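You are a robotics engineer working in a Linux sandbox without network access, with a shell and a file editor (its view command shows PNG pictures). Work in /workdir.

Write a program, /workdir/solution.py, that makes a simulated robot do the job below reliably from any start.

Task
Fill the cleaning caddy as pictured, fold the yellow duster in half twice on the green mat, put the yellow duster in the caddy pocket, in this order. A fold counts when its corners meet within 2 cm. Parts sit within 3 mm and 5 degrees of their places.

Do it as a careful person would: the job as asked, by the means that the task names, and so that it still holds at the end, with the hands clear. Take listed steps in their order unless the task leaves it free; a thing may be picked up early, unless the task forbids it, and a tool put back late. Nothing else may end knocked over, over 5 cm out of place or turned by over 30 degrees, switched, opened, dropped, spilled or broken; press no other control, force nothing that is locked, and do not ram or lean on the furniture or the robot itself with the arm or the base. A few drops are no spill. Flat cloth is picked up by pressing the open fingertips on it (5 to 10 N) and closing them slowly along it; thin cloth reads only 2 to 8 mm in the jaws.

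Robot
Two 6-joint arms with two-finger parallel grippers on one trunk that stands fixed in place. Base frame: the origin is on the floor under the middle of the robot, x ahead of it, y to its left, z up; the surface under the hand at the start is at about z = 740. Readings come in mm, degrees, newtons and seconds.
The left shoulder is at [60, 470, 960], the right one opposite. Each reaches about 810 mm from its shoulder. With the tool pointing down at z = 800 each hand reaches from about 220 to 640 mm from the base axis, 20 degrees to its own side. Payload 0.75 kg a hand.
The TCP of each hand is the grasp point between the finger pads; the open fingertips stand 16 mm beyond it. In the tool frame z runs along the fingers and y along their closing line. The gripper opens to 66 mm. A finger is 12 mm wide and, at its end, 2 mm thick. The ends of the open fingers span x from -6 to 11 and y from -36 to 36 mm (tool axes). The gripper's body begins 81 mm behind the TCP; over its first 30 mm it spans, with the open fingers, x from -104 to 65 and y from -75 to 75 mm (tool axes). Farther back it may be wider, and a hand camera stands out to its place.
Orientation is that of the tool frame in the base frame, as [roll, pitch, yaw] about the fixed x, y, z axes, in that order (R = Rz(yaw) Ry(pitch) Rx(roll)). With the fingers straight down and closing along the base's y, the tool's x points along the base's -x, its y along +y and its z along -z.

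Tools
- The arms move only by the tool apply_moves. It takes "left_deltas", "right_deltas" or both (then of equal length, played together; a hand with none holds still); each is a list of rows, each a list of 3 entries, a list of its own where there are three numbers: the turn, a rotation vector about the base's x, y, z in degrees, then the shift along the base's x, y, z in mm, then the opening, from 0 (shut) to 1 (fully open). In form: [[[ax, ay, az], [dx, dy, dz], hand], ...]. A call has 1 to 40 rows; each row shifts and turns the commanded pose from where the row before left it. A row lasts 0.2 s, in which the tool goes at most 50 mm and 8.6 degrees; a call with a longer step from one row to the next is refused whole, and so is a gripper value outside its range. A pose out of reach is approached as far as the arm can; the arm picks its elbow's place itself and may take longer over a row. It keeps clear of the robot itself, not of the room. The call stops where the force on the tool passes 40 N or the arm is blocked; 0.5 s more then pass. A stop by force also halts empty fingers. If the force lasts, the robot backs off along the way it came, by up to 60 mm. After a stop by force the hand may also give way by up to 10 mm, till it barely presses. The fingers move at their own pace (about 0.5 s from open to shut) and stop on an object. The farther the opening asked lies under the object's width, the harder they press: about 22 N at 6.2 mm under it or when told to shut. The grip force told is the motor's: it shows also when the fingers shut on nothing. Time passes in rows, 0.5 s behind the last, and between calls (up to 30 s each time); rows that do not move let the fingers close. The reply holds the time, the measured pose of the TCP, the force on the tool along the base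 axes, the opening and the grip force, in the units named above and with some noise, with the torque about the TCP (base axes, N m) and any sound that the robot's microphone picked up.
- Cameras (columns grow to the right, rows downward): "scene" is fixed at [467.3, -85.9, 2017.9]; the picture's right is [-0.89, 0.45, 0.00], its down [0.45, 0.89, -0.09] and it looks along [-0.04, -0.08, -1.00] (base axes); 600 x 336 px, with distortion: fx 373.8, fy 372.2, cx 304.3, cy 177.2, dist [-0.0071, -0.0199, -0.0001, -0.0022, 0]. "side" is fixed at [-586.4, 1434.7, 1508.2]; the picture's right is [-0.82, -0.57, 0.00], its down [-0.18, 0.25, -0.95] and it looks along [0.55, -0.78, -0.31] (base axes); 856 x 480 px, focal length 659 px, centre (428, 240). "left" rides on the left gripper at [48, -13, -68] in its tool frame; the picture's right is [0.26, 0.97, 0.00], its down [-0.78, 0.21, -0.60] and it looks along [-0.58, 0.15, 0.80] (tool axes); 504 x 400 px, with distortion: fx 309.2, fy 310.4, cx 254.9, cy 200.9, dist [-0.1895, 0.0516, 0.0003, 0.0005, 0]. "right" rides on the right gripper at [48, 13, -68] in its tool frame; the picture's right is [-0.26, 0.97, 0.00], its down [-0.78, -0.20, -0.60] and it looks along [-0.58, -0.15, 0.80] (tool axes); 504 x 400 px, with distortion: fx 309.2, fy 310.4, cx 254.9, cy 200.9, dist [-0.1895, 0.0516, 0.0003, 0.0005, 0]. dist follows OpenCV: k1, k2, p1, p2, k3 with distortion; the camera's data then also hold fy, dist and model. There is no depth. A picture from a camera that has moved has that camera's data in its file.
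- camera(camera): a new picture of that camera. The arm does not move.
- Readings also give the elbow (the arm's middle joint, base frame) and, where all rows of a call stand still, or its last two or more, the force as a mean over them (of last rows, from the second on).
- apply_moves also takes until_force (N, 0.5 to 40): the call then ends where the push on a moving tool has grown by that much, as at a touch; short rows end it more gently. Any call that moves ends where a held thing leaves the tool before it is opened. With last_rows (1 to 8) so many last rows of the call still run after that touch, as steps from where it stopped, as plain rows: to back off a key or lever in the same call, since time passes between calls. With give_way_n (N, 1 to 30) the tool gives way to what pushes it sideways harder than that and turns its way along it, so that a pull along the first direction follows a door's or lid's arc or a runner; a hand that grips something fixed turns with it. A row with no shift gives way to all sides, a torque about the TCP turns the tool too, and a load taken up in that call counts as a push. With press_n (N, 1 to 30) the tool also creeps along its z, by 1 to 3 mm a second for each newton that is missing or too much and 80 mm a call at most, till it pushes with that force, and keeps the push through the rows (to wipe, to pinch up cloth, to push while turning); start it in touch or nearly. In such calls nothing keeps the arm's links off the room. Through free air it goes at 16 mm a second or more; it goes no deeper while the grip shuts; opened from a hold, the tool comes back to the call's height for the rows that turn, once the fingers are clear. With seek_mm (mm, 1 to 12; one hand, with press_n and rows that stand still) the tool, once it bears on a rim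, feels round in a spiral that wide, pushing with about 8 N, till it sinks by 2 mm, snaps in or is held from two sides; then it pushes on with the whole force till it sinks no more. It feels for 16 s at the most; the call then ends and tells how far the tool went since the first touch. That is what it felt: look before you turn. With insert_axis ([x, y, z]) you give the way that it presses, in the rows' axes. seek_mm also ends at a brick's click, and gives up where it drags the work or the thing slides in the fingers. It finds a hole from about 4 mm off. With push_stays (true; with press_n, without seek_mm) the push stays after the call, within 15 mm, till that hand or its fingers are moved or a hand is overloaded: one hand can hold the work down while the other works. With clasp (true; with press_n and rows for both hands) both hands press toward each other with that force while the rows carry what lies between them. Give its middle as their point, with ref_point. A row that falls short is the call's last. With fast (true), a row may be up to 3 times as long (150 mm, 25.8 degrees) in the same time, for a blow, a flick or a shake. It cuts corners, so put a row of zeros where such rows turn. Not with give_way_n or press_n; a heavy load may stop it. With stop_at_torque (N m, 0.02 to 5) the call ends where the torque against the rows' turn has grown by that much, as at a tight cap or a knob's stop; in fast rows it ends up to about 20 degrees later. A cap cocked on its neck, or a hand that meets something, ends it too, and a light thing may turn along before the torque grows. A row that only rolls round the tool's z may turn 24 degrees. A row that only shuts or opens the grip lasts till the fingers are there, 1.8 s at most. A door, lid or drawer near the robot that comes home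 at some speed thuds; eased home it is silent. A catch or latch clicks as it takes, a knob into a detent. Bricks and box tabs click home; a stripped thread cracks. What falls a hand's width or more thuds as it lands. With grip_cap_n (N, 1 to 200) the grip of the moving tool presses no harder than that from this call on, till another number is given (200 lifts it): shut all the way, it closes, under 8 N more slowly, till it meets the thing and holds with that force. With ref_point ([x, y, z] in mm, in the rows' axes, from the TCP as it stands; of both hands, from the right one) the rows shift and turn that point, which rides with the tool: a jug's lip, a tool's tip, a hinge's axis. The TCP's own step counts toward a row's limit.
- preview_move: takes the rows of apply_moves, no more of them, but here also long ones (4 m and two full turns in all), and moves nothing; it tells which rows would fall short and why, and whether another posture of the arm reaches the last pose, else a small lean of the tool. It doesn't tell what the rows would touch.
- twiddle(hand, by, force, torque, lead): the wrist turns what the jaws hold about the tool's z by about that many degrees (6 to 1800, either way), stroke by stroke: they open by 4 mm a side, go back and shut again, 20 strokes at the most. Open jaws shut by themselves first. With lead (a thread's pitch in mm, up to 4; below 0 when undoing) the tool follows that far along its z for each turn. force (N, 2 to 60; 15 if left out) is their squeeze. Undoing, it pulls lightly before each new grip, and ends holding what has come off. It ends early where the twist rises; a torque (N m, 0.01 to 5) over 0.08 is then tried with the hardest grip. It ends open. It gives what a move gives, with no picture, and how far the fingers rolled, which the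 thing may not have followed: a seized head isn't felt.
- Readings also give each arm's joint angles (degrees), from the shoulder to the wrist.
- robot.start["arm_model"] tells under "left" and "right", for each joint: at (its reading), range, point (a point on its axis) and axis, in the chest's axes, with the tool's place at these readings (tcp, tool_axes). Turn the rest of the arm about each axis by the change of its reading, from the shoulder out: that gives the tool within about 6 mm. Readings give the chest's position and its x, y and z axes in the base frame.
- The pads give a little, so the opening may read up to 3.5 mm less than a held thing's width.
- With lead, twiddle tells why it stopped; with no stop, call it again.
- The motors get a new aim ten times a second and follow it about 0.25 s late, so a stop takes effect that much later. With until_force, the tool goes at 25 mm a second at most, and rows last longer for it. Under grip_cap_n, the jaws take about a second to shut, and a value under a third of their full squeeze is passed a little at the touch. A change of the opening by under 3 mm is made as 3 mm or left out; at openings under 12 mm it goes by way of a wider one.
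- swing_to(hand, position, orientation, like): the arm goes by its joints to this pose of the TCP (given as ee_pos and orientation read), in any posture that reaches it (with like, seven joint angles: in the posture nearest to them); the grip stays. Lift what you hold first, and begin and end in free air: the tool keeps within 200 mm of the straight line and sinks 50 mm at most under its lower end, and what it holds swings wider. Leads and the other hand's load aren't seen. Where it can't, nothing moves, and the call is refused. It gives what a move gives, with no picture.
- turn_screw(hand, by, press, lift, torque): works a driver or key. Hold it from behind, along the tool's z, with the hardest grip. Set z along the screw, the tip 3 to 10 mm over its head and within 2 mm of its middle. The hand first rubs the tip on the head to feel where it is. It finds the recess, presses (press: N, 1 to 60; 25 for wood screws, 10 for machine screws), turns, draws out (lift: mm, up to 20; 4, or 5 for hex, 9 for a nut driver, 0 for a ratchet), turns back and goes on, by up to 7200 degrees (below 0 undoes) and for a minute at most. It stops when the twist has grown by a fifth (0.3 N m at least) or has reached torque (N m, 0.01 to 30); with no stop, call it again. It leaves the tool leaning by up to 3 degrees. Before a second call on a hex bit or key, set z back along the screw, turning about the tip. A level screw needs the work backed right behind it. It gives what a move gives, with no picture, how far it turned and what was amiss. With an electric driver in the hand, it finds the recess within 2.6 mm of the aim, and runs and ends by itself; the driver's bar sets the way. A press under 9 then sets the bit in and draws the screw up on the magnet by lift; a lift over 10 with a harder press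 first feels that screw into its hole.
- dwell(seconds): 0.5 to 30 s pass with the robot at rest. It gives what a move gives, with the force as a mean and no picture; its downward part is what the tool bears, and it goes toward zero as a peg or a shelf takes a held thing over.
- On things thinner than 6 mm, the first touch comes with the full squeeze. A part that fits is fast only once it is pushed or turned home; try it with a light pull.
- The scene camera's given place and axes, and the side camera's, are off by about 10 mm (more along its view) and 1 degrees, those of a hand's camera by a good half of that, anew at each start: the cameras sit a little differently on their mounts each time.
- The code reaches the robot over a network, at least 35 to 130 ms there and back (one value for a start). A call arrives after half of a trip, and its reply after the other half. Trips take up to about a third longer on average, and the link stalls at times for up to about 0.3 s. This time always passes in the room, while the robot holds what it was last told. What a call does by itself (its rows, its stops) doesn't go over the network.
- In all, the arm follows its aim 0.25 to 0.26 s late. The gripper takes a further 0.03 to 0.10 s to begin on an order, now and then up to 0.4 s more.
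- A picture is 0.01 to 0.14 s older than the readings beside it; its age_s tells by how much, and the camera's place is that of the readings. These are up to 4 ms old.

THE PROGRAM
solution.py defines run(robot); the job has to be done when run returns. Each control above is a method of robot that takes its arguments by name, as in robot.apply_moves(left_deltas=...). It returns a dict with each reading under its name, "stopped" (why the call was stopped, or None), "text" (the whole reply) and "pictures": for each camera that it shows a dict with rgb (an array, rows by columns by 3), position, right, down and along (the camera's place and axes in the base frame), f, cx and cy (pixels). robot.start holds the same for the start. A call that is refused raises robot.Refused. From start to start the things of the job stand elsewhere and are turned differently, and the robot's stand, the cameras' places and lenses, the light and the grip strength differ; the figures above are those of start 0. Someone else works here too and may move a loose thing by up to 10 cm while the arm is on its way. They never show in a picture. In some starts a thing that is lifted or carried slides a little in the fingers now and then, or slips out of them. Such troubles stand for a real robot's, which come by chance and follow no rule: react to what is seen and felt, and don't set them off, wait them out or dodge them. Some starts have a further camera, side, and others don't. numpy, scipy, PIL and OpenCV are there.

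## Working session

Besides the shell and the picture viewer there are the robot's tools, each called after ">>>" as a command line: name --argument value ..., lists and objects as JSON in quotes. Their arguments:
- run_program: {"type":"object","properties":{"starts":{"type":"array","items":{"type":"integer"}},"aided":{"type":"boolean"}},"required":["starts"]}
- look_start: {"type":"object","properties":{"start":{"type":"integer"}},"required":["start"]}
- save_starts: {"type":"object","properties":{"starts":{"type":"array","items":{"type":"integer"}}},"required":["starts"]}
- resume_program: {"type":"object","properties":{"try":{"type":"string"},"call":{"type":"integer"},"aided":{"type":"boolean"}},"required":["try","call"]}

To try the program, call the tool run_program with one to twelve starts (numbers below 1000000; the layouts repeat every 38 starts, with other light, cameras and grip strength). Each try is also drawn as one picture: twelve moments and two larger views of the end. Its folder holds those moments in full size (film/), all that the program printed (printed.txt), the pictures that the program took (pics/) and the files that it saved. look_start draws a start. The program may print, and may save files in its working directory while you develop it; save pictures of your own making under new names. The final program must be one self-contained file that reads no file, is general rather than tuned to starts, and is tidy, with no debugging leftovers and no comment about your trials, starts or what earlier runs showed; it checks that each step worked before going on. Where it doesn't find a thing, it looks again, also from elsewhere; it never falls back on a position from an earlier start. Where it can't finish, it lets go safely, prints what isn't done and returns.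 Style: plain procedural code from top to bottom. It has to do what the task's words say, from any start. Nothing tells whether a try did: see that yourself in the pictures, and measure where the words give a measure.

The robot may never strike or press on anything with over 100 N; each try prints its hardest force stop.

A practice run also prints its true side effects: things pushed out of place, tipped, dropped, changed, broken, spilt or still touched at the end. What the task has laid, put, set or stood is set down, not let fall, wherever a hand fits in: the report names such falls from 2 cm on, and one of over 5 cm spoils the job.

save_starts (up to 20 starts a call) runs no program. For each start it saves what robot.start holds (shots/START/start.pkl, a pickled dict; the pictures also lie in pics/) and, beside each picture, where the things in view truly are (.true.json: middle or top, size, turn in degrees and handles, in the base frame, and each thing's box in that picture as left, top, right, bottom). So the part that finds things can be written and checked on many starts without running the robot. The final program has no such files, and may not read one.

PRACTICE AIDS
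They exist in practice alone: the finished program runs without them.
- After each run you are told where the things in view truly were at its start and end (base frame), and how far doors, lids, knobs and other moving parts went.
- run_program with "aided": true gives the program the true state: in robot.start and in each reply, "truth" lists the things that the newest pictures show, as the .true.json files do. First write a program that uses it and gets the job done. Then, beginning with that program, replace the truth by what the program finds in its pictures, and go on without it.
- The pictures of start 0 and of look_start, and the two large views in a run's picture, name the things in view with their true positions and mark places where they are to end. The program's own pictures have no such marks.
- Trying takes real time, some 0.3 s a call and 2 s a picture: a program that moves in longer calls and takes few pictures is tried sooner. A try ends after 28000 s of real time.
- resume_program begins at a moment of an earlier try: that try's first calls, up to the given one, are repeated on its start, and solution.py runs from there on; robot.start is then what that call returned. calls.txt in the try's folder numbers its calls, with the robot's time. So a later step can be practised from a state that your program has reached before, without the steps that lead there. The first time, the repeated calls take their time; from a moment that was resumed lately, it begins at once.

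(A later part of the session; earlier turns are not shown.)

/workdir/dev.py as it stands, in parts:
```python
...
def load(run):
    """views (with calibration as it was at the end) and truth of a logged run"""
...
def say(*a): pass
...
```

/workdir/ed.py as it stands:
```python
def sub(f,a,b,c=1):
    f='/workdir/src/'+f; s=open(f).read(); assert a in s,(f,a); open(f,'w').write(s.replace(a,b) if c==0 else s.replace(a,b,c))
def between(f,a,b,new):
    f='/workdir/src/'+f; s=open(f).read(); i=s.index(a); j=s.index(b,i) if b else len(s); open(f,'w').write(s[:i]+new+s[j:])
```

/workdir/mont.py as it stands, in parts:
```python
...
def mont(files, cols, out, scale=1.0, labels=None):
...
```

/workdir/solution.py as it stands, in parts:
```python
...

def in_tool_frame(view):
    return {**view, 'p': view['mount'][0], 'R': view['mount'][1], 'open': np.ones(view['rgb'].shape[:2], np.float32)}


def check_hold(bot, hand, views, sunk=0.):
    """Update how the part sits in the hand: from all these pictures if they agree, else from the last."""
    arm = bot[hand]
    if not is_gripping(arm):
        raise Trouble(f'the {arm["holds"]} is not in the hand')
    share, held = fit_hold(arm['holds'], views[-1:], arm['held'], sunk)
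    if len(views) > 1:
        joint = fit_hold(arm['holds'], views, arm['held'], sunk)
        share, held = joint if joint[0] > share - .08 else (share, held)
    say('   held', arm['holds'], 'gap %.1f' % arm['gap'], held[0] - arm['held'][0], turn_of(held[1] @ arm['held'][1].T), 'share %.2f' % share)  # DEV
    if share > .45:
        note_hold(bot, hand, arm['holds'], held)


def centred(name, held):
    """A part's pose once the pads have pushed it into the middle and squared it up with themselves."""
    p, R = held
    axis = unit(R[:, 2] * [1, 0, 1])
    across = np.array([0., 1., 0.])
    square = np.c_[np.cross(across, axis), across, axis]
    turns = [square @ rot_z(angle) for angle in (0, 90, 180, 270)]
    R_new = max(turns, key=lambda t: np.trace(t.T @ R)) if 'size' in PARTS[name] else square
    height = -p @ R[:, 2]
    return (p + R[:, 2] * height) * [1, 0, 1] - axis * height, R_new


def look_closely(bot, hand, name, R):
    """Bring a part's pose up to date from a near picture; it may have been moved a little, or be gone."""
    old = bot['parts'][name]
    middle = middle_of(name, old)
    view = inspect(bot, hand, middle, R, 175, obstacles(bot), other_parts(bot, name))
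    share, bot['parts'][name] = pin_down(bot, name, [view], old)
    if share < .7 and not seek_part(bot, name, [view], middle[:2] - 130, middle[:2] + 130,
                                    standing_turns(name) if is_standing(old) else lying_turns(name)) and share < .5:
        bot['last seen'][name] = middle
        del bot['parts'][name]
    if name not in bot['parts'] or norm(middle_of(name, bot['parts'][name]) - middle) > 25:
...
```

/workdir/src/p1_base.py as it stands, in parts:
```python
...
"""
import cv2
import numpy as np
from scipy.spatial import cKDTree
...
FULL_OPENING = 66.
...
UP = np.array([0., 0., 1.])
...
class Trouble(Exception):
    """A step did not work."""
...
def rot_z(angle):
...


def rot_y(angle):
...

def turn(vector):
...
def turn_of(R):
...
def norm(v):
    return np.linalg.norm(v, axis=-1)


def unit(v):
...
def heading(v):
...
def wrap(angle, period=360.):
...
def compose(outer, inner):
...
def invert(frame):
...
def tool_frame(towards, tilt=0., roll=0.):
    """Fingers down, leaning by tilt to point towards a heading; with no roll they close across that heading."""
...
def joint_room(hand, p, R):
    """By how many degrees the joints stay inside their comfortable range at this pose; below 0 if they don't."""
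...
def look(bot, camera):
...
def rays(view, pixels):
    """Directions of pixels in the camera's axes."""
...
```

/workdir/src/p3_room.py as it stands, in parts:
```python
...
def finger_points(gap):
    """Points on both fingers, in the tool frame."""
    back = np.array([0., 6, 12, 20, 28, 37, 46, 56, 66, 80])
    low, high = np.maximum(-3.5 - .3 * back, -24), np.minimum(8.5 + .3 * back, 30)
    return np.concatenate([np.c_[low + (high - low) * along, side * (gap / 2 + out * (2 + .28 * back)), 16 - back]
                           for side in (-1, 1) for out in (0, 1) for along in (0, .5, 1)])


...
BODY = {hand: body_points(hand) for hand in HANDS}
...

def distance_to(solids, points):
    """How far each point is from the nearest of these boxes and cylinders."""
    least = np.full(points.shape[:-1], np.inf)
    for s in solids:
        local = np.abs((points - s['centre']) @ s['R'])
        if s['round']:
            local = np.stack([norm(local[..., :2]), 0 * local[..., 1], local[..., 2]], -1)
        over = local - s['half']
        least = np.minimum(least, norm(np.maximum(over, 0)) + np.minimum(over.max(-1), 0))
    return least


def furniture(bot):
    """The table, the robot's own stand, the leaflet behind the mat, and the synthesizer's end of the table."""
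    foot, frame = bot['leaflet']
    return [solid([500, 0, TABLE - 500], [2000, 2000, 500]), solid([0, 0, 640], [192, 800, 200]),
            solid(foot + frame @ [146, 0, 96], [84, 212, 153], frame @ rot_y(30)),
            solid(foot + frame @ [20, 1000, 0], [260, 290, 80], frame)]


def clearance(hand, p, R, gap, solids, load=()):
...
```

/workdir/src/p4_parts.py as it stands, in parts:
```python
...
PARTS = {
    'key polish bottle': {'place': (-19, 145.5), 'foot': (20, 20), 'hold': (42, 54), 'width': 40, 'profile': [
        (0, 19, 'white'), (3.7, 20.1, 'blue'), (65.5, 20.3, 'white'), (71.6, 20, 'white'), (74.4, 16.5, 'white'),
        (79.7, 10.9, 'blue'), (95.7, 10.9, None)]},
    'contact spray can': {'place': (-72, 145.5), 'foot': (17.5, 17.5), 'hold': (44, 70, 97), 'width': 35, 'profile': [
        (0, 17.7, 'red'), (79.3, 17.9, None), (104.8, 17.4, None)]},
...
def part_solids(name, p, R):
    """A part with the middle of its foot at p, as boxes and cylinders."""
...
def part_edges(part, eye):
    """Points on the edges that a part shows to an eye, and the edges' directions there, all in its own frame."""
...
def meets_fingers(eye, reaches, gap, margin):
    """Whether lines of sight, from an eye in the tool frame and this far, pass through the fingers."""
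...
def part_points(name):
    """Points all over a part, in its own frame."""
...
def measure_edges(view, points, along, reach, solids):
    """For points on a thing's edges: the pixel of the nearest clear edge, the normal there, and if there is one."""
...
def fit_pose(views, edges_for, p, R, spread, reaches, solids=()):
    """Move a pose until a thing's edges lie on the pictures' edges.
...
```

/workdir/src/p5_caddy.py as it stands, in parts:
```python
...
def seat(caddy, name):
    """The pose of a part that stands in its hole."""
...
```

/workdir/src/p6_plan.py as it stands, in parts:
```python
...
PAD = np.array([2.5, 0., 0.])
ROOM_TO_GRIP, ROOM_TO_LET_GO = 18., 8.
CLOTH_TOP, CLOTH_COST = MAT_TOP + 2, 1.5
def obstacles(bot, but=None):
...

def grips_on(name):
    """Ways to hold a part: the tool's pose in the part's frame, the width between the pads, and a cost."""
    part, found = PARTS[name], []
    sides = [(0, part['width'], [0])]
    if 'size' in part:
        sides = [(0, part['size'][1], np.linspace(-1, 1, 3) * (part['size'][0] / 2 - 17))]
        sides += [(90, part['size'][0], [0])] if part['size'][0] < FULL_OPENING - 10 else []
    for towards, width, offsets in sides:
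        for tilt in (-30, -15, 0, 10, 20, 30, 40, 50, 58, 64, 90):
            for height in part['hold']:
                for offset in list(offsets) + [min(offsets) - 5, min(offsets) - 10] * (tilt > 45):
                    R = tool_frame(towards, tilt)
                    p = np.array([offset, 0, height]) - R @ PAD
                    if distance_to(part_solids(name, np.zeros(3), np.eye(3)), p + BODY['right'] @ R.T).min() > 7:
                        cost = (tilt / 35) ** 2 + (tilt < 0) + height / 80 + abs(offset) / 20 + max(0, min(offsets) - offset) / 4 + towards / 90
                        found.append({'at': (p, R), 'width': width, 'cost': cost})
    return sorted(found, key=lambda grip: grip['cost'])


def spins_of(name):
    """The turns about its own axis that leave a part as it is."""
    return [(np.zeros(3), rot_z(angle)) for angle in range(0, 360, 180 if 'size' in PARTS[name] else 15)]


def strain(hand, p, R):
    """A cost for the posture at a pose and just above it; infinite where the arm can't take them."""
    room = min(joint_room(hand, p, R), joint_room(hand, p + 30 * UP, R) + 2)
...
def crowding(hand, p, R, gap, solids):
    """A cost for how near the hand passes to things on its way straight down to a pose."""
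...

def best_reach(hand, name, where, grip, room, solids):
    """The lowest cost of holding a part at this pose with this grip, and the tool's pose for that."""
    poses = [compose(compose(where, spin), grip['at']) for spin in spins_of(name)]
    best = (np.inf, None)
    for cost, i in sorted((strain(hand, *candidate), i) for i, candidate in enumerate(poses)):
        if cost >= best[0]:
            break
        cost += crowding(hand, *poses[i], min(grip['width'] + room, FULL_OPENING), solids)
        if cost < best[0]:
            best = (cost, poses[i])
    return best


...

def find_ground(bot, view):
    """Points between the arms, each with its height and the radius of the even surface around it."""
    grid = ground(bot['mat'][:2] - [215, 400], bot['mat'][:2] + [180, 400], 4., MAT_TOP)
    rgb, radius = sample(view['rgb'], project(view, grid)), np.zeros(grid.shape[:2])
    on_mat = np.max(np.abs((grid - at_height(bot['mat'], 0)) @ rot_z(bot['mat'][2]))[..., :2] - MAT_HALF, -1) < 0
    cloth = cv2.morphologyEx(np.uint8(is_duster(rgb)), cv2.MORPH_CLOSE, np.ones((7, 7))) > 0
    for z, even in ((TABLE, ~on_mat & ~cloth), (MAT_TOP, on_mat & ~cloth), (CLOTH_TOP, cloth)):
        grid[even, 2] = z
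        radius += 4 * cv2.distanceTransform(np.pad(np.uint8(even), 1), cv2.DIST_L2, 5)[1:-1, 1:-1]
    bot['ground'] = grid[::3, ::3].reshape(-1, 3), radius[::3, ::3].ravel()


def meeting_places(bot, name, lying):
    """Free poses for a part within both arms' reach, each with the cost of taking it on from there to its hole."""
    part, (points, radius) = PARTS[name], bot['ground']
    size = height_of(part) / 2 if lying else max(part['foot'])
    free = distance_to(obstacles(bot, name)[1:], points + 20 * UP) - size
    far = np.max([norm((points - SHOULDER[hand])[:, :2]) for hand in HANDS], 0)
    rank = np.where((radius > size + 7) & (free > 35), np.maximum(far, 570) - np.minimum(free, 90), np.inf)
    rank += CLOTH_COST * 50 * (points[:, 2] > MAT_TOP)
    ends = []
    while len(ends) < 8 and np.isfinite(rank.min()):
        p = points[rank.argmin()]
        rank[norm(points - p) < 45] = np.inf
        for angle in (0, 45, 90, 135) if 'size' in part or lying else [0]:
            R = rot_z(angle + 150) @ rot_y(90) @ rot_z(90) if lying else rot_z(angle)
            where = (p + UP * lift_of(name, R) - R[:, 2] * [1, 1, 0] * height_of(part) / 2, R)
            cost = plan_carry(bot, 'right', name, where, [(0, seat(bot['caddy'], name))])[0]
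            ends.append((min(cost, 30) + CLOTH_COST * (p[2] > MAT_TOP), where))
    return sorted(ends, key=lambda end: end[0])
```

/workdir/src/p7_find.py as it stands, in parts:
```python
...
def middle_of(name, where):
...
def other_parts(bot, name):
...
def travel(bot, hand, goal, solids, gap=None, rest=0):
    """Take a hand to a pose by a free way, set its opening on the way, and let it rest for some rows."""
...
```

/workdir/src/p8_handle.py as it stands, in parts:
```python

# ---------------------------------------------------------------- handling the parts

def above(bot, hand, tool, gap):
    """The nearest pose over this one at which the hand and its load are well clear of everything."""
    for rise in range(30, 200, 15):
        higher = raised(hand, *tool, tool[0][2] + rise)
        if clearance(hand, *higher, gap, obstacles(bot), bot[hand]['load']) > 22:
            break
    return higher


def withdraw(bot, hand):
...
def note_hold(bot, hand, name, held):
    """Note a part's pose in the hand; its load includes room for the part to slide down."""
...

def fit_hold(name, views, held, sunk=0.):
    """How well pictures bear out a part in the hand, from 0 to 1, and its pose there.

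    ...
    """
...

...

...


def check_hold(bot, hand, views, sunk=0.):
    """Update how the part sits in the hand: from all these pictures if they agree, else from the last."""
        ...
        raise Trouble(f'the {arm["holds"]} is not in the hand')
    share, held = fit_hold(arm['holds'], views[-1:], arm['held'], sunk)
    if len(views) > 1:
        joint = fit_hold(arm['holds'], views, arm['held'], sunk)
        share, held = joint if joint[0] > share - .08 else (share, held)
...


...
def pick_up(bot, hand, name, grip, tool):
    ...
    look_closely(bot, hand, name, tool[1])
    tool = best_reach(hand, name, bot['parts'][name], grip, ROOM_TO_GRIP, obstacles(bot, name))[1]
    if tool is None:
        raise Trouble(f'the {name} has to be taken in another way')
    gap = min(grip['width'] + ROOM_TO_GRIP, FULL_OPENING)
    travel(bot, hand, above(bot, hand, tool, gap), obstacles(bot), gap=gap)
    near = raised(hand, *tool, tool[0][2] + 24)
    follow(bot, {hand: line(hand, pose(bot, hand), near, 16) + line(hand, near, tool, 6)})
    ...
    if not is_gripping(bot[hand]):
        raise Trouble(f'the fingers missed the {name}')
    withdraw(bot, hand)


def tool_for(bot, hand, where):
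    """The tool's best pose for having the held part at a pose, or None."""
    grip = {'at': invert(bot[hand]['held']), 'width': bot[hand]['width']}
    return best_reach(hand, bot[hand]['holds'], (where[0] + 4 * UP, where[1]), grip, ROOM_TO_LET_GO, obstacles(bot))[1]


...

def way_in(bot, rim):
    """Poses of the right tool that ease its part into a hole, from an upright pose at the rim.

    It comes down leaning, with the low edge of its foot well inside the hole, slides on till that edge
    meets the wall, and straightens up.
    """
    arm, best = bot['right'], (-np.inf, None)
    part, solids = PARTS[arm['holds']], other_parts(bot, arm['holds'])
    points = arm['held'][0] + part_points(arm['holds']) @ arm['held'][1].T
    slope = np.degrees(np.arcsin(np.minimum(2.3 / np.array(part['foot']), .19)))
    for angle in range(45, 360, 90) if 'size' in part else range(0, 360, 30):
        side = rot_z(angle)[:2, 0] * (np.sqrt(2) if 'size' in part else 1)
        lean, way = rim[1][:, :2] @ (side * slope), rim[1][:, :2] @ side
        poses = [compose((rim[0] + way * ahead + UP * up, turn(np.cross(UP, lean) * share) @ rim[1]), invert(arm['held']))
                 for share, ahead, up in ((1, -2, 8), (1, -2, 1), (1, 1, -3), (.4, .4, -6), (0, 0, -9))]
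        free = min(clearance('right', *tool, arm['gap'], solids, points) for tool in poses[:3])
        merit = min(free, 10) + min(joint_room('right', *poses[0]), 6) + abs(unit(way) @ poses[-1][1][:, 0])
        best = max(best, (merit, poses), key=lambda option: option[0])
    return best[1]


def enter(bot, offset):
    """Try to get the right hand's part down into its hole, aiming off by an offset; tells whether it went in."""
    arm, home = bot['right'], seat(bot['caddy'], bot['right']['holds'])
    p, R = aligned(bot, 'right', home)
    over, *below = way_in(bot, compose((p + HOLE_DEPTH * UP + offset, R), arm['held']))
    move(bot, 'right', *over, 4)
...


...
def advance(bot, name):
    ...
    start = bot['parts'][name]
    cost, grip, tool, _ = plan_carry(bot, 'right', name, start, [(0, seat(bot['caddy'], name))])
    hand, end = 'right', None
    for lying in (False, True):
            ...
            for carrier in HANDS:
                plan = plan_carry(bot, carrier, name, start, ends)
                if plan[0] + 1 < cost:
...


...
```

```bash
cd /workdir && python3 - <<'E'
from ed import *
between('p3_room.py','def distance_to(','def furniture(','''def distance_to(solids, points):
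    """How far each point is from the nearest of these boxes and cylinders."""
    flat = np.ascontiguousarray(points.reshape(-1, 3).T)
    least = np.full(flat.shape[1], np.inf)
    for s in solids:
        over = np.abs(s['R'].T @ flat - (s['centre'] @ s['R'])[:, None])
        if s['round']:
            over[0] = np.sqrt(over[0] ** 2 + over[1] ** 2)
        over -= s['half'][:, None]
        least = np.minimum(least, np.sqrt(np.sum(np.maximum(over, 0) ** 2, 0)) + np.minimum(over.max(0), 0))
    return least.reshape(points.shape[:-1])


''')
sub('p3_room.py','''    return np.concatenate([np.c_[low + (high - low) * along, side * (gap / 2 + out * (2 + .28 * back)), 16 - back]
                           for side in (-1, 1) for out in (0, 1) for along in (0, .5, 1)])''',
'''    return np.concatenate([(low + (high - low) * along, side * (gap / 2 + out * (2 + .28 * back)), 16 - back)
                           for side in (-1, 1) for out in (0, 1) for along in (0, .5, 1)], 1).T''')
sub('p1_base.py',"    return np.linalg.norm(v, axis=-1)","    return np.sqrt(np.einsum('...i,...i', v, v))")
between('p6_plan.py','def grips_on(','def spins_of(','''@cache
def grips_on(name):
    """Ways to hold a part: the tool's pose in the part's frame, the width between the pads, and a cost.

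    A box is best held near the end that faces the hand's camera. Taken askew, it turns as the pads close.
    """
    part, found = PARTS[name], []
    length, width = part['size'][:2] if 'size' in part else (0, part['width'])
    best = min(0, 25 - length / 2)
    sides = [(0, width, offset, abs(offset - best) / 12) for offset in {best, 0, min(0, 14 - length / 2), -best}]
    sides += [(0, width, min(0, 14 - length / 2) - 8, 3.5)]
    if 'size' in part:
        sides += [(skew, width, best, abs(skew) / 4) for skew in (-35, -20, 20, 35)]
        sides += [(90, length, 0, 1)] * (length < FULL_OPENING - 10)
    for towards, width, offset, extra in sides:
        for tilt in (-30, -15, 0, 10, 20, 30, 40, 46, 51, 55, 59, 64, 90):
            for height in part['hold']:
                R = tool_frame(towards, tilt)
                p = np.array([offset, 0, height]) - R @ PAD
                if distance_to(part_solids(name, np.zeros(3), np.eye(3)), p + BODY['right'] @ R.T).min() > 7:
                    found.append({'at': (p, R), 'width': width, 'cost': extra + (tilt / 35) ** 2 + (tilt < 0) + height / 80,
                                  'gap': min(width + ROOM_TO_GRIP + abs(wrap(towards, 90)) / 2, FULL_OPENING)})
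    return sorted(found, key=lambda grip: grip['cost'])


''')
between('p6_plan.py','def best_reach(','def find_ground(','''def best_reach(hand, name, where, at, gap, solids):
    """The lowest cost of holding a part at a pose, with the tool at a pose in its frame; and the tool's pose for that."""
    poses = [compose(compose(where, spin), at) for spin in spins_of(name)]
    best = (np.inf, None)
    for cost, i in sorted((strain(hand, *candidate), i) for i, candidate in enumerate(poses)):
        if cost >= best[0]:
            break
        cost += crowding(hand, *poses[i], gap, solids)
        if cost < best[0]:
            best = (cost, poses[i])
    return best


def plan_carry(bot, hand, name, start, ends, known):
    """The cheapest way for a hand to carry a part to one of these (cost, pose) ends: cost, grip, tool's pose, end.

    The costs of letting go at the ends are kept in a dict, for other calls with the same hand and ends.
    """
    solids, best = obstacles(bot, name), (np.inf, None, None, None)
    for i, grip in enumerate(grips_on(name)):
        if grip['cost'] + ends[0][0] + MIN_STRAIN >= best[0]:
            break
        cost, tool = best_reach(hand, name, start, grip['at'], grip['gap'], solids)
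        for j, (extra, end) in enumerate(ends):
            so_far = grip['cost'] + cost + extra
            if so_far < best[0] and (i, j) not in known:
                known[i, j] = best_reach(hand, name, end, grip['at'], grip['width'] + ROOM_TO_LET_GO, solids)[0]
            if so_far < best[0] and so_far + known[i, j] < best[0]:
                best = (so_far + known[i, j], grip, tool, end)
    return best


''')
sub('p6_plan.py',"ROOM_TO_GRIP, ROOM_TO_LET_GO = 18., 8.","ROOM_TO_GRIP, ROOM_TO_LET_GO, MIN_STRAIN = 18., 8., .6")
sub('p6_plan.py',"    ends = []\n","    ends, known = [], {}\n")
sub('p6_plan.py',"[(0, seat(bot['caddy'], name))])[0]","[(0, seat(bot['caddy'], name))], known)[0]")
sub('p1_base.py',"import cv2\n","from functools import cache\n\nimport cv2\n")
sub('p8_handle.py',"""    tool = best_reach(hand, name, bot['parts'][name], grip, ROOM_TO_GRIP, obstacles(bot, name))[1]
""","""    tool = best_reach(hand, name, bot['parts'][name], grip['at'], grip['gap'], obstacles(bot, name))[1]
""")
sub('p8_handle.py',"""    gap = min(grip['width'] + ROOM_TO_GRIP, FULL_OPENING)
    travel(bot, hand, above(bot, hand, tool, gap), obstacles(bot), gap=gap)
""","""    travel(bot, hand, above(bot, hand, tool, grip['gap']), obstacles(bot), gap=grip['gap'])
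""")
sub('p8_handle.py',"""    grip = {'at': invert(bot[hand]['held']), 'width': bot[hand]['width']}
    return best_reach(hand, bot[hand]['holds'], (where[0] + 4 * UP, where[1]), grip, ROOM_TO_LET_GO, obstacles(bot))[1]
""","""    arm, end = bot[hand], (where[0] + 4 * UP, where[1])
    return best_reach(hand, arm['holds'], end, invert(arm['held']), arm['width'] + ROOM_TO_LET_GO, obstacles(bot))[1]
""")
sub('p8_handle.py',"[(0, seat(bot['caddy'], name))])\n","[(0, seat(bot['caddy'], name))], {})\n")
sub('p8_handle.py',"plan_carry(bot, carrier, name, start, ends)","plan_carry(bot, carrier, name, start, ends, {})")
sub('p8_handle.py',"""        raise Trouble(f'the fingers missed the {name}')
""","""        raise Trouble(f'the fingers missed the {name}')
    mark_hold(bot, hand)
""")
between('p8_handle.py','def fit_hold(','def check_hold(','''def in_tool_frame(view):
    return {**view, 'p': view['mount'][0], 'R': view['mount'][1], 'open': np.ones_like(view['rgb'][..., 0])}


def marks_on(name, view, held):
    """A gripped part's exact pose in the hand, and the points on its edges that a picture shows, with their directions.

    A soft part is flattened between the pads.
    """
    part, view = PARTS[name], in_tool_frame(view)
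    scale = np.array([1, (view['gap'] + 2) / part['width'] if 'soft' in part else 1, 1])
    points, along = part_edges(part, (view['p'] - held[0]) @ held[1] / scale)
    points, along = held[0] + points * scale @ held[1].T, unit(along * scale) @ held[1].T
    shown = ~meets_fingers(view['p'], points - view['p'], view['gap'], 0)
    points, along = points[shown], along[shown]
    change = fit_pose([view], lambda eye: (points, along), np.zeros(3), np.eye(3), np.array([.6, 1.2, .5, .6, .3, .6]), (8, 5, 3))[:2]
    points, along, held = change[0] + points @ change[1].T, along @ change[1].T, compose(change, held)
    pixels, _, good, _ = measure_edges(view, points, along, 5, ())
    points = view['p'] + unit(rays(view, pixels) @ view['R'].T) * norm(points - view['p'])[:, None]
    return held, ((points[good] - held[0]) @ held[1], along[good] @ held[1])


def mark_hold(bot, hand):
    held, bot[hand]['marks'] = marks_on(bot[hand]['holds'], look(bot, hand), bot[hand]['held'])
    say('   marks', len(bot[hand]['marks'][0]), held[0] - bot[hand]['held'][0], turn_of(held[1] @ bot[hand]['held'][1].T))  # DEV
    note_hold(bot, hand, bot[hand]['holds'], held)


def fit_hold(marks, views, held, sunk=0.):
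    """How well pictures bear out a part in the hand, from 0 to 1, and its pose there.

    It can slide between the pads and swing about them. So much of its foot is hidden.
    """
    centre, shown, best = invert(held)[0], marks[0][:, 2] > sunk - 3, (0, held)
    edges, views = (marks[0][shown] - centre, marks[1][shown]), [in_tool_frame(view) for view in views]
    guesses = [(0, 0, 4), (0, 0, 9), (0, 0, 16)] + [(slide, swing, 12) for swing in (0, -5, 5, -11, 11, -20, 20, -32, 32)
                                                    for slide in (0, -4, 4, -8, -13, -20)][1:]
    for count, (slide, swing, reach) in enumerate(guesses):
        R = rot_y(swing) @ held[1]
        reaches = [reach] + [r for r in (11, 7, 4, 3, 2) if r < reach]
        p, R, _, share = fit_pose(views, lambda eye: edges, R[:, 2] * slide, R, np.array([3, .3, 3, .3, 4, .3]), reaches)
        foot = p - R @ centre
        best = max(best, (share - min(.006 * norm(foot - held[0]), .08), (foot, R)), key=lambda fit: fit[0])
        if best[0] > (.85 if count < 8 else .75):
            break
    return best


''')
sub('p8_handle.py',"fit_hold(arm['holds'], views[-1:]","fit_hold(arm['marks'], views[-1:]")
sub('p8_handle.py',"fit_hold(arm['holds'], views, ","fit_hold(arm['marks'], views, ")
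between('p8_handle.py','def way_in(','def enter(','''def way_in(bot, rim):
    """Poses of the right tool that ease its part into a hole, from an upright pose at the rim.

    It comes down leaning, with the low edge or corner of its foot well inside the hole, slides on till that
    meets the wall, and straightens up.
    """
    arm, best = bot['right'], (-np.inf, None)
    part, solids = PARTS[arm['holds']], other_parts(bot, arm['holds'])
    points = arm['held'][0] + part_points(arm['holds']) @ arm['held'][1].T
    slopes = np.degrees(np.arcsin(np.minimum(np.array([6., 2.3]) / part['foot'], .19)))
    for side in [(-1, -1), (-1, 1), (1, -1), (1, 1)] if 'size' in part else [rot_z(a)[:2, 0] for a in range(0, 360, 30)]:
        frame, signs = (rim[1], np.array(side)) if 'size' in part else (rim[1] @ rot_z(heading(side) - 90), np.array([0, 1]))
        low, poses = np.r_[signs * part['foot'], 0], []
        for shares, ahead, up in BOX_ENTRY if 'size' in part else ROUND_ENTRY:
            pitch, roll = signs * slopes * shares
            lean = frame @ rot_y(pitch) @ turn([-roll, 0, 0])
            foot = rim[0] + frame @ (low + np.r_[signs * ahead, up]) - lean @ low
            poses.append(compose((foot, lean @ frame.T @ rim[1]), invert(arm['held'])))
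        free = min(clearance('right', *tool, arm['gap'], solids, points) for tool in poses[:4])
        towards_camera = unit(frame @ low) @ poses[-1][1][:, 0]
        merit = min(free, 10) + min(joint_room('right', *poses[0]), 6) + (2 * towards_camera if 'size' in part else abs(towards_camera))
        best = max(best, (merit, poses), key=lambda option: option[0])
    return best[1]


''')
sub('p8_handle.py',"""handling the parts

""","""handling the parts

# Stages on the way into a hole: the share of the lean that is left and the low edge's offset, both along
# the foot's x and y, and that edge's height over the rim.
ROUND_ENTRY = [((0, 1), (0, -2), 6), ((0, 1), (0, -2), -2), ((0, 1), (0, 1.2), -3.2), ((0, 1), (0, 1.2), -6),
               ((0, .4), (0, .4), -8), ((0, 0), (0, 0), -10)]
BOX_ENTRY = [((1, 1), (-4, -2.2), 6), ((1, 1), (-4, -2.2), -2), ((1, 1), (-2, 1), -2.8), ((1, .4), (0, .6), -5),
             ((1, 0), (2, 0), -6), ((.3, 0), (2, 0), -7.5), ((0, 0), (0, 0), -10)]


""")
E
cat > t_hold.py <<'E'
from dev import *
import time
H=pickle.load(open('v/hold.pkl','rb'))
def tilt(R): return np.degrees(np.arccos(min(1,abs(R[2,2]))))
def evaluate(keys,verbose=True):
    E=[]; t0=time.time()
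    for c in H:
        if not any(k in c['name'] for k in keys) or not c['views']: continue
        v=c['views'][0]; v={**v,'rgb':v['rgb'].astype(np.float32)}
        held,marks=marks_on(c['name'],v,c['prior']); o='%d %s'%(len(marks[0]),np.round(held[0]-c['prior'][0],1))
        for v in c['views'][:9]:
            v={**v,'rgb':v['rgb'].astype(np.float32)}; T=v['truth']
            if T is None or T['foot_top_z'][0]<762 and c['hand']=='right': continue
            share,new=fit_hold(marks,[v],held)
            d=new[0]-held[0]; sw=turn_of(new[1]@held[1].T)[1]
            if share>.45: held=new
            w=compose(v['tool'],held); te=tilt(w[1])-T['tilt']; ze=middle_of(c['name'],w)[2]-T['centre'][2]
            o+=' | %.2f d%.1f s%.0f te%.0f z%.0f'%(share,norm(d),sw,te,ze); E.append((share,abs(te),abs(ze)))
        if verbose and o: print(c['run'][2:3],c['run'][9:],c['n'],c['name'].split()[1][:4],c['hand'][0],o)
    E=np.array(E); print(len(E),'share',np.percentile(E[:,0],[5,50]),'tilt',np.percentile(E[:,1],[50,90,100]),'z',np.percentile(E[:,2],[50,90,100]),'%.2fs'%((time.time()-t0)/len(E)))
if __name__=='__main__': evaluate(sys.argv[1:])
E
python3 t_hold.py wipes cassette blower | cut -c1-280;  python3 t_hold.py polish spray brush swab grease cleaner | tail -1
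```

```text
5 2 307 blow l 73 [ 0.5 -0.  -0.1] | 1.00 d0.0 s0 te0 z-0 | 1.00 d0.0 s0 te0 z-0
5 2 322 blow r 86 [ 1.1 -0.9 -0.1] | 1.00 d0.0 s-0 te-1 z1 | 0.93 d0.0 s0 te0 z2
5 2 344 wipe l 75 [ 0.1 -0.3  0.5] | 0.99 d0.0 s0 te-1 z2 | 0.92 d0.1 s0 te-2 z1
5 2 359 wipe r 75 [ 0.7 -0.2  0.6] | 1.00 d0.0 s0 te1 z8 | 0.77 d0.1 s-0 te0 z7 | 0.76 d0.6 s-0 te-1 z7 | 0.75 d2.1 s0 te-1 z9
5 2 392 cass l 94 [-0.5  0.1  0.3] | 1.00 d0.0 s-0 te-1 z-0 | 0.96 d0.0 s0 te-1 z-1
5 2 407 cass r 39 [0.3 0.2 0. ] | 0.97 d0.2 s0 te-0 z11 | 0.84 d1.1 s1 te-0 z11 | 0.77 d5.9 s-4 te3 z7 | 0.75 d0.8 s-1 te4 z8 | 0.74 d1.9 s-1 te3 z9 | 0.74 d1.0 s1 te3 z9 | 0.68 d2.9 s-2 te3 z7 | 0.66 d0.5 s0 te3 z7 | 0.65 d6.8 s4 te-2 z1
5 21 272 blow l 74 [ 0.5  0.  -1.5] | 1.00 d0.0 s0 te-0 z2 | 0.93 d0.1 s0 te-0 z1
5 21 287 blow r 67 [ 0.5  0.4 -0.7] | 1.00 d0.0 s-0 te-0 z1 | 0.85 d0.1 s0 te0 z0
5 31 308 blow l 78 [-0.2  0.8 -0.3] | 1.00 d0.0 s-0 te-0 z1 | 0.97 d0.0 s-0 te-1 z-0
5 31 331 blow r 59 [ 0.4 -0.4 -0.4] | 1.00 d0.0 s0 te-1 z2 | 0.95 d0.1 s0 te1 z2 | 0.95 d0.1 s-0 te1 z1 | 0.93 d0.0 s-0 te-0 z1
5 31 360 wipe l 79 [ 0.6 -0.   0.3] | 0.96 d0.0 s-0 te-1 z-1 | 0.94 d0.1 s0 te-1 z-0
5 31 375 wipe r 92 [-0.3  0.4  1.2] | 0.99 d0.0 s-0 te-0 z-0 | 0.96 d0.1 s-0 te-0 z-1 | 0.97 d0.2 s0 te-0 z-1 | 0.90 d0.2 s0 te-0 z-0 | 0.90 d0.1 s-0 te-0 z0 | 0.92 d0.1 s-0 te-0 z-0
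5 31 416 cass l 46 [-0.3  0.1  0.9] | 1.00 d0.0 s-0 te-1 z-0 | 1.00 d0.1 s0 te-0 z-1
5 31 431 cass r 63 [ 0.4 -0.3  0. ] | 1.00 d0.0 s-0 te1 z0 | 0.98 d0.1 s0 te-0 z1 | 0.98 d0.1 s-0 te-0 z1 | 0.98 d0.1 s0 te-0 z1 | 0.98 d0.4 s-0 te0 z1 | 0.98 d0.2 s0 te-0 z1 | 0.97 d0.2 s-0 te-0 z1 | 0.98 d0.1 s0 te-0 z1 | 0.97 d0.1 s-1 te0 z1
5 31 505 cass r 61 [ 0.2 -0.2 -0. ] | 1.00 d0.1 s-0 te0 z1 | 1.00 d0.1 s0 te0 z1 | 0.95 d0.5 s-1 te0 z1 | 1.00 d0.1 s0 te1 z0 | 0.94 d1.6 s0 te1 z-0 | 0.95 d0.3 s0 te1 z-0 | 0.95 d0.4 s0 te1 z-0 | 1.00 d0.4 s0 te0 z-0 | 0.97 d0.1 s-1 te0 z0
5 31 580 cass r 62 [0.3 0.  0.1] | 1.00 d0.0 s0 te-1 z0 | 1.00 d0.2 s0 te-0 z1 | 0.92 d1.9 s-0 te1 z-1 | 0.94 d0.1 s0 te-0 z-0 | 0.90 d0.3 s-2 te-2 z-0 | 0.88 d0.5 s0 te-2 z-0 | 0.87 d2.2 s-3 te-2 z-0 | 0.91 d0.4 s0 te-1 z0 | 0.87 d2.7 s-3 te-1 z0
5 31 651 cass r 61 [ 0.3 -0.1  0.1] | 1.00 d0.1 s0 te1 z1 | 1.00 d0.1 s0 te-1 z1 | 1.00 d0.1 s-0 te-0 z1 | 0.97 d0.2 s0 te-0 z1 | 0.98 d0.7 s-0 te0 z-0 | 0.97 d0.1 s0 te1 z-0
5 33 299 blow r 82 [ 0.5 -0.2 -1. ] | 1.00 d0.0 s0 te1 z1 | 0.85 d0.0 s-0 te0 z1
5 33 321 wipe l 96 [-0.6  0.2 -0.9] | 1.00 d0.0 s-0 te-1 z0 | 0.97 d0.0 s0 te1 z0
5 33 336 wipe r 71 [-0.1  0.4  0.5] | 1.00 d0.0 s0 te-1 z1 | 0.87 d0.1 s-0 te0 z-0 | 0.56 d5.9 s9 te1 z-1 | 0.60 d1.1 s2 te3 z-0 | 0.53 d0.3 s-1 te3 z0 | 0.55 d0.1 s-0 te2 z-0 | 0.56 d0.4 s0 te3 z0 | 0.59 d1.1 s-1 te1 z-0 | 0.51 d1.2 s2 te3 z-0
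5 33 422 wipe r 83 [0.3 0.1 0.3] | 1.00 d0.0 s0 te-1 z-0 | 0.91 d0.2 s0 te-0 z-1 | 0.75 d8.6 s10 te-1 z1 | 0.86 d0.9 s0 te-1 z-1 | 0.73 d11.0 s13 te-1 z-1 | 0.76 d2.1 s2 te-1 z0 | 0.80 d0.3 s1 te0 z0 | 0.82 d0.2 s0 te-0 z0 | 0.75 d0.4 s1 te1 z1
5 33 487 cass l 54 [-0.1  1.3  0.1] | 0.98 d0.0 s-0 te2 z6 | 0.78 d3.2 s-2 te-2 z6
5 33 505 cass r 41 [0.4 0.1 0.3] | 1.00 d0.0 s-0 te-0 z-0 | 0.93 d0.1 s-0 te0 z-0 | 0.76 d6.4 s6 te1 z-1 | 0.85 d0.2 s0 te1 z-1 | 0.60 d6.8 s6 te-1 z-0 | 0.89 d0.6 s-0 te1 z0 | 0.48 d21.3 s21 te-1 z1 | 0.71 d1.6 s2 te-3 z2 | 0.63 d3.4 s3 te3 z1
5 33 591 cass r 59 [0.2 0.1 0.8] | 0.98 d0.0 s-0 te0 z-0 | 0.91 d0.3 s0 te0 z-1 | 0.80 d2.1 s1 te0 z-1 | 0.71 d4.6 s5 te1 z0 | 0.60 d1.3 s-0 te-0 z0 | 0.55 d20.1 s20 te-0 z-2 | 0.65 d7.4 s9 te20 z1 | 0.76 d18.4 s-17 te-0 z-0 | 0.69 d2.2 s-2 te-0 z0
5 33 661 cass r 39 [-0.7  0.4  0.1] | 0.97 d0.0 s0 te-0 z4 | 0.82 d0.1 s-0 te-1 z4 | 0.74 d4.2 s3 te1 z4 | 0.73 d0.6 s-0 te1 z4 | 0.60 d18.9 s20 te4 z3 | 0.69 d9.8 s-9 te-0 z3
5 33 726 cass r 35 [0.  0.9 0. ] | 0.97 d0.1 s-0 te-17 z6 | 0.91 d0.1 s-0 te-9 z6 | 0.75 d7.2 s7 te-8 z4 | 0.80 d2.3 s1 te-3 z4 | 0.88 d0.4 s0 te-6 z4 | 0.59 d2.3 s-1 te-0 z5 | 0.55 d9.8 s10 te-8 z4 | 0.75 d3.4 s3 te-1 z3 | 0.72 d2.1 s2 te-6 z4
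5 33 799 cass r 43 [-0.  -0.   0.2] | 1.00 d0.0 s-0 te-1 z-0 | 0.88 d0.1 s-0 te0 z0 | 0.85 d4.8 s6 te0 z0 | 0.95 d0.2 s0 te-0 z-0 | 0.85 d5.1 s3 te1 z0 | 0.83 d0.3 s0 te0 z-0 | 0.85 d4.4 s5 te0 z1 | 0.92 d0.4 s0 te0 z0 | 0.77 d4.4 s6 te1 z1
5 33 884 cass l 70 [-0.1  0.1  0.3] | 1.00 d0.0 s0 te0 z-1 | 0.99 d0.0 s-0 te-1 z-0
5 33 899 cass r 42 [ 0.   0.9 -0.4] | 0.98 d0.0 s0 te0 z9 | 0.64 d3.1 s-2 te2 z7 | 0.64 d7.8 s8 te2 z11 | 0.71 d7.0 s1 te1 z5 | 0.68 d4.5 s1 te1 z9 | 0.66 d6.3 s1 te-0 z3 | 0.80 d0.4 s2 te2 z3 | 0.69 d2.1 s0 te2 z1 | 0.71 d1.9 s3 te9 z0
151 share [0.57 0.91] tilt [ 0.65  2.9  19.86] z [ 0.77  6.78 11.49] 0.41s
166 share [0.87 0.99] tilt [0.58 1.04 1.83] z [ 0.64  1.45 16.98] 0.04s
```

```bash
cd /workdir && ls runs | tr '\n' ' '; ls runs/006*/ runs/006*/film | head -40; cat runs/006*/printed.txt | cut -c1-400 | head -40
```

```text
003_start0 004_start0 005_start41 005_start49 005_start66 005_start97 006_start24 007_start24 008_start0 008_start12 008_start18 008_start21 008_start26 008_start3 009_start0 009_start12 009_start21 009_start3 010_start21 010_start3 011_start0 011_start12 011_start2 011_start21 011_start23 011_start3 011_start31 011_start33 012_start2 012_start21 012_start31 012_start33 013_start2 013_start21 013_start31 014_start2 015_start2 015_start21 015_start31 015_start33 # NOTES (dev only)
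runs/006_start24/:
calls.txt
film
film.png
log.pkl
pics
printed.txt
solution.py

runs/006_start24/film:
00_0s.png
01_0s.png
02_19s.png
03_19s.png
04_34s.png
05_34s.png
06_38s.png
07_40s.png
08_44s.png
09_45s.png
10_52s.png
11_52s.png
{'centre': [457.0, -100.0, 743.0], 'top_z': 745.0, 'own_corners': [[298.0, 31.0, 743.0], [324.0, -249.0, 744.0], [607.0, -227.0, 743.0], [581.0, 53.0, 743.0]], 'lies_open': 1.0}
left [316.  -3. 943.] err [-0.7  1.9 -2.8] [61.9, 40.5, 0.0, 51.4, -1.0, 89.5, 66.0] [-4.8, 8.2, -1.0] 66.0 None clock 4.6
left [316.  -3. 773.] err [-1.2  0.   2.9] [62.1, 50.4, 0.0, 65.2, -1.0, 65.3, 66.6] [0.7, -1.0, 1.6] 53.0 None clock 6.2
left [315.2, -4.7, 760.7] [179.4, 0.9, -175.6] [-1.5, 1.9, 10.3] 52.4 0.3 None 8.8 ['clock: 8.8'] []
left [316.4, -3.7, 760.5] [179.3, 0.9, -175.5] [-2.7, 5.9, 8.8] 2.4 7.6 None 19.1 ['clock: 19.1'] []
{'centre': [454.0, -95.0, 743.0], 'top_z': 757.0, 'own_corners': [[301.0, 6.0, 742.0], [315.0, -236.0, 744.0], [599.0, -226.0, 743.0], [579.0, 55.0, 743.0]], 'lies_open': 1.0}
right [ 336. -213.  944.] err [-0.4 -1.2  4.5] [42.9, 6.4, 0.0, 103.8, -0.1, 69.3, 38.4] [0.7, 0.7, 3.0] 66.0 None clock 20.8
right [ 336. -213.  774.] err [-1.  -0.8  5.7] [43.0, 24.6, 0.0, 115.0, 0.0, 39.6, 38.3] [1.0, 0.7, 2.7] 53.0 None clock 22.4
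right [336.2, -212.7, 760.5] [179.3, 0.9, -175.0] [-2.6, -3.0, 13.9] 52.8 0.1 None 25.0 ['clock: 25.0'] []
right [334.6, -207.8, 760.6] [178.9, 1.1, -175.3] [-2.2, 2.2, 9.5] 8.6 32.7 None 33.5 ['clock: 33.5'] []
{'centre': [450.0, -98.0, 744.0], 'top_z': 757.0, 'own_corners': [[301.0, 5.0, 742.0], [315.0, -213.0, 743.0], [593.0, -230.0, 743.0], [577.0, 51.0, 743.0]], 'lies_open': 0.97}
both [([342.4, -1.2, 814.9], array([353.,  -1., 837.]), 2.4, [2.1, -8.1, -2.9]), ([362.2, -207.0, 821.9], array([ 372., -205.,  837.]), 8.6, [-0.4, 5.1, -5.1])] None
{'centre': [457.0, -99.0, 761.0], 'top_z': 820.0, 'own_corners': [[331.0, 6.0, 784.0], [346.0, -213.0, 803.0], [593.0, -232.0, 743.0], [576.0, 49.0, 743.0]], 'lies_open': 0.88}
both [([435.7, 3.9, 861.1], array([443.,   6., 871.]), 2.4, [-2.8, 1.5, 0.5]), ([454.3, -200.6, 862.3], array([ 461., -198.,  870.]), 8.6, [-4.7, -1.1, 2.2])] None
{'centre': [492.0, -97.0, 780.0], 'top_z': 863.0, 'own_corners': [[429.0, 12.0, 829.0], [443.0, -206.0, 841.0], [594.0, -232.0, 743.0], [576.0, 49.0, 743.0]], 'lies_open': 0.55}
both [([523.5, 10.4, 830.6], array([532.,  13., 842.]), 2.4, [-8.5, 9.3, 0.8]), ([542.9, -193.7, 831.8], array([ 551., -191.,  842.]), 8.4, [-5.5, -2.5, 2.0])] None
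{'centre': [541.0, -93.0, 768.0], 'top_z': 835.0, 'own_corners': [[523.0, 20.0, 798.0], [534.0, -198.0, 809.0], [594.0, -232.0, 743.0], [576.0, 49.0, 743.0]], 'lies_open': 0.38}
both [([549.2, 11.9, 807.9], array([569.,  16., 771.]), 2.4, [1.0, -3.1, 2.4]), ([573.8, -191.6, 793.6], array([ 588., -188.,  770.]), 8.4, [-4.1, -1.7, 3.3])] None
{'centre': [551.0, -92.0, 757.0], 'top_z': 814.0, 'own_corners': [[551.0, 23.0, 775.0], [567.0, -194.0, 770.0], [594.0, -232.0, 743.0], [576.0, 49.0, 743.0]], 'lies_open': 0.4}
both [([553.2, 17.0, 805.4], array([569.,  16., 771.]), 39.4, [-3.2, 4.6, 1.7]), ([578.3, -195.9, 794.0], array([ 588., -188.,  770.]), 39.6, [-2.5, -1.0, 2.0])] None
{'centre': [551.0, -94.0, 746.0], 'top_z': 763.0, 'own_corners': [[523.0, 34.0, 748.0], [562.0, -220.0, 746.0], [594.0, -232.0, 743.0], [576.0, 49.0, 743.0]], 'lies_open': 0.44}
both [([551.7, 20.0, 880.3], array([569.,  16., 921.]), 39.4, [-2.1, 3.1, 1.0]), ([576.0, -197.6, 862.9], array([ 588., -188.,  920.]), 39.6, [0.7, -0.2, -4.0])] None
{'centre': [551.0, -94.0, 746.0], 'top_z': 763.0, 'own_corners': [[523.0, 34.0, 748.0], [562.0, -220.0, 746.0], [594.0, -232.0, 743.0], [576.0, 49.0, 743.0]], 'lies_open': 0.44}
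right [ 350 -450  950] err [ -4.8  -5.8 -35.3] [2.3, -3.7, 0.0, 123.5, 0.8, 64.4, 1.8] [6.4, 0.6, -1.2] 39.6 None clock 48.4
left [ 350  450 1000] err [-13.5   0.6 -32.2] [4.3, -8.7, 0.0, 117.9, -0.3, 76.4, 4.2] [4.7, 0.2, -0.9] 39.4 None clock 52.1
{'centre': [551.0, -94.0, 746.0], 'top_z': 763.0, 'own_corners': [[523.0, 34.0, 748.0], [562.0, -220.0, 746.0], [594.0, -232.0, 743.0], [576.0, 49.0, 743.0]], 'lies_open': 0.44}
```

View /workdir/runs/006_start24/film.png

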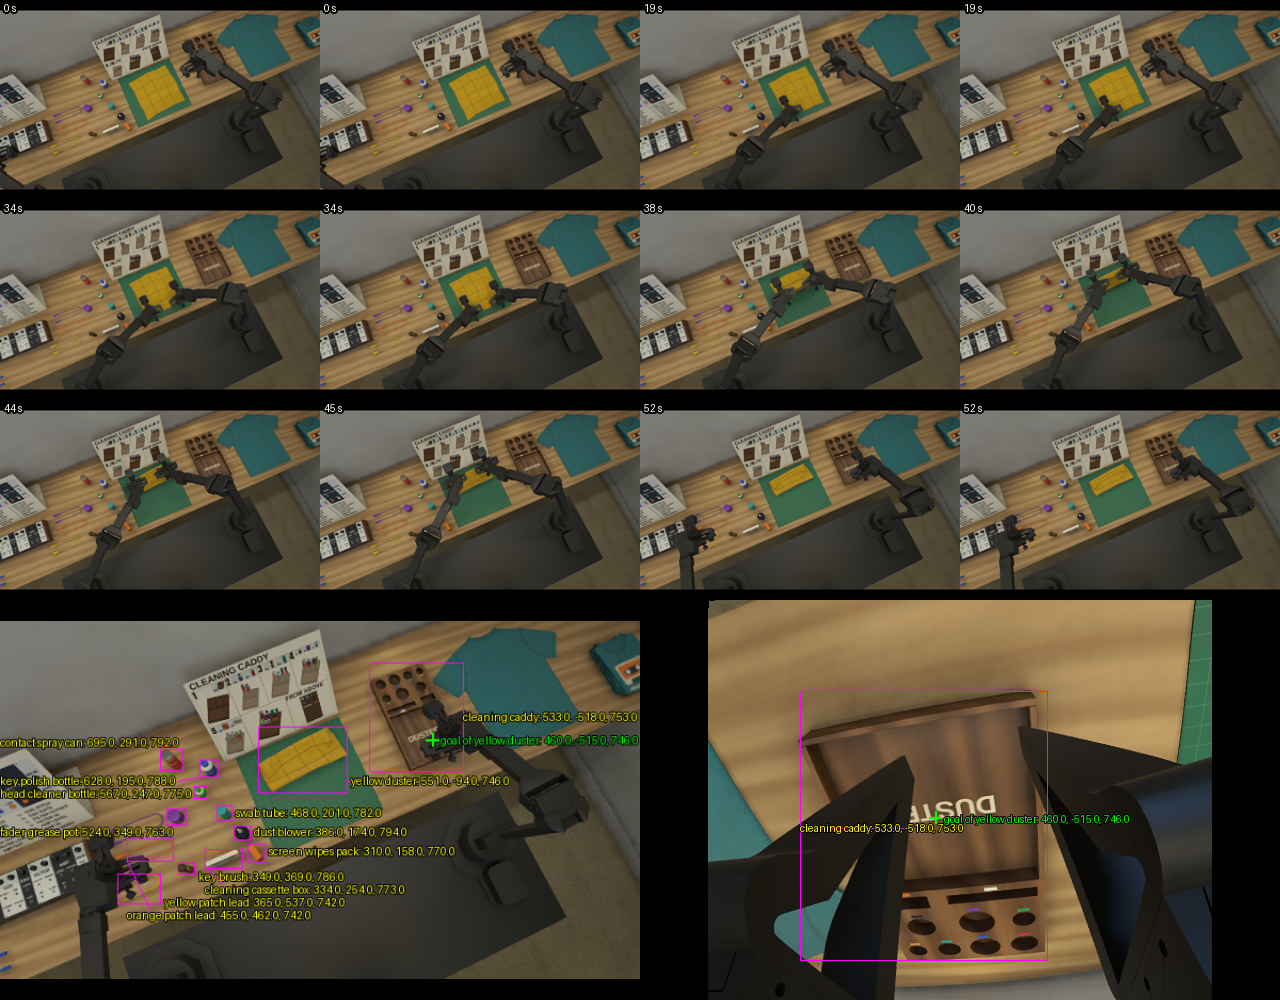

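```bash
cd /workdir && python3 - <<'E'
import glob,cv2
from mont import mont
fs=sorted(glob.glob('runs/006_start24/pics/*.png')); print(fs)
fs=[f for f in fs if 'left' in f or 'right' in f][:12]
mont([cv2.imread(f) for f in fs],4,'v/a.png',.8,[f.split('/')[-1] for f in fs])
E
python3 -c "
import json;d=json.load(open('/workdir/shots/0/pics/000_scene.true.json'))
for t in d['things']:
    if 'dust' in t['name'] or 'pocket' in t['name'] or 'mat' in t['name']: print(t)
print([k for k in d])"
```

```text
['runs/006_start24/pics/000_left.png', 'runs/006_start24/pics/000_right.png', 'runs/006_start24/pics/000_scene.png', 'runs/006_start24/pics/000_side.png', 'runs/006_start24/pics/001_scene.png', 'runs/006_start24/pics/005_left.png', 'runs/006_start24/pics/009_left.png', 'runs/006_start24/pics/010_side.png', 'runs/006_start24/pics/011_scene.png', 'runs/006_start24/pics/014_right.png', 'runs/006_start24/pics/019_right.png', 'runs/006_start24/pics/020_side.png', 'runs/006_start24/pics/021_scene.png', 'runs/006_start24/pics/023_side.png', 'runs/006_start24/pics/024_scene.png', 'runs/006_start24/pics/026_side.png', 'runs/006_start24/pics/027_scene.png', 'runs/006_start24/pics/029_side.png', 'runs/006_start24/pics/030_scene.png', 'runs/006_start24/pics/032_side.png', 'runs/006_start24/pics/033_scene.png', 'runs/006_start24/pics/035_side.png', 'runs/006_start24/pics/036_scene.png', 'runs/006_start24/pics/038_side.png', 'runs/006_start24/pics/039_scene.png', 'runs/006_start24/pics/040_left.png', 'runs/006_start24/pics/041_right.png', 'runs/006_start24/pics/045_side.png', 'runs/006_start24/pics/046_scene.png']
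{'name': 'dust blower', 'centre': [489.0, 254.0, 794.0], 'size': [44.0, 44.0, 108.0], 'yaw': -165.0, 'tilt': 0, 'foot_top_z': [740.0, 848.0], 'box': [340, 293, 354, 309]}
{'name': 'yellow duster', 'centre': [414.0, -217.0, 743.0], 'corners': [[252.0, -90.0, 743.0], [285.0, -369.0, 744.0], [567.0, -340.0, 743.0], [534.0, -61.0, 743.0]], 'top_z': 745.0, 'own_corners': [[252.0, -90.0, 743.0], [285.0, -369.0, 744.0], [567.0, -340.0, 743.0], [534.0, -61.0, 743.0]], 'lies_open': 1.0, 'box': [246, 109, 361, 219]}
{'name': 'green mat', 'top': [410.0, -185.0, 742.0], 'size': [380.0, 360.0], 'yaw': -90.0}
{'name': 'caddy pocket', 'top': [423.0, -527.0, 746.0], 'size': [188.0, 188.0], 'yaw': -92.0}
['time_s', 'things']
```

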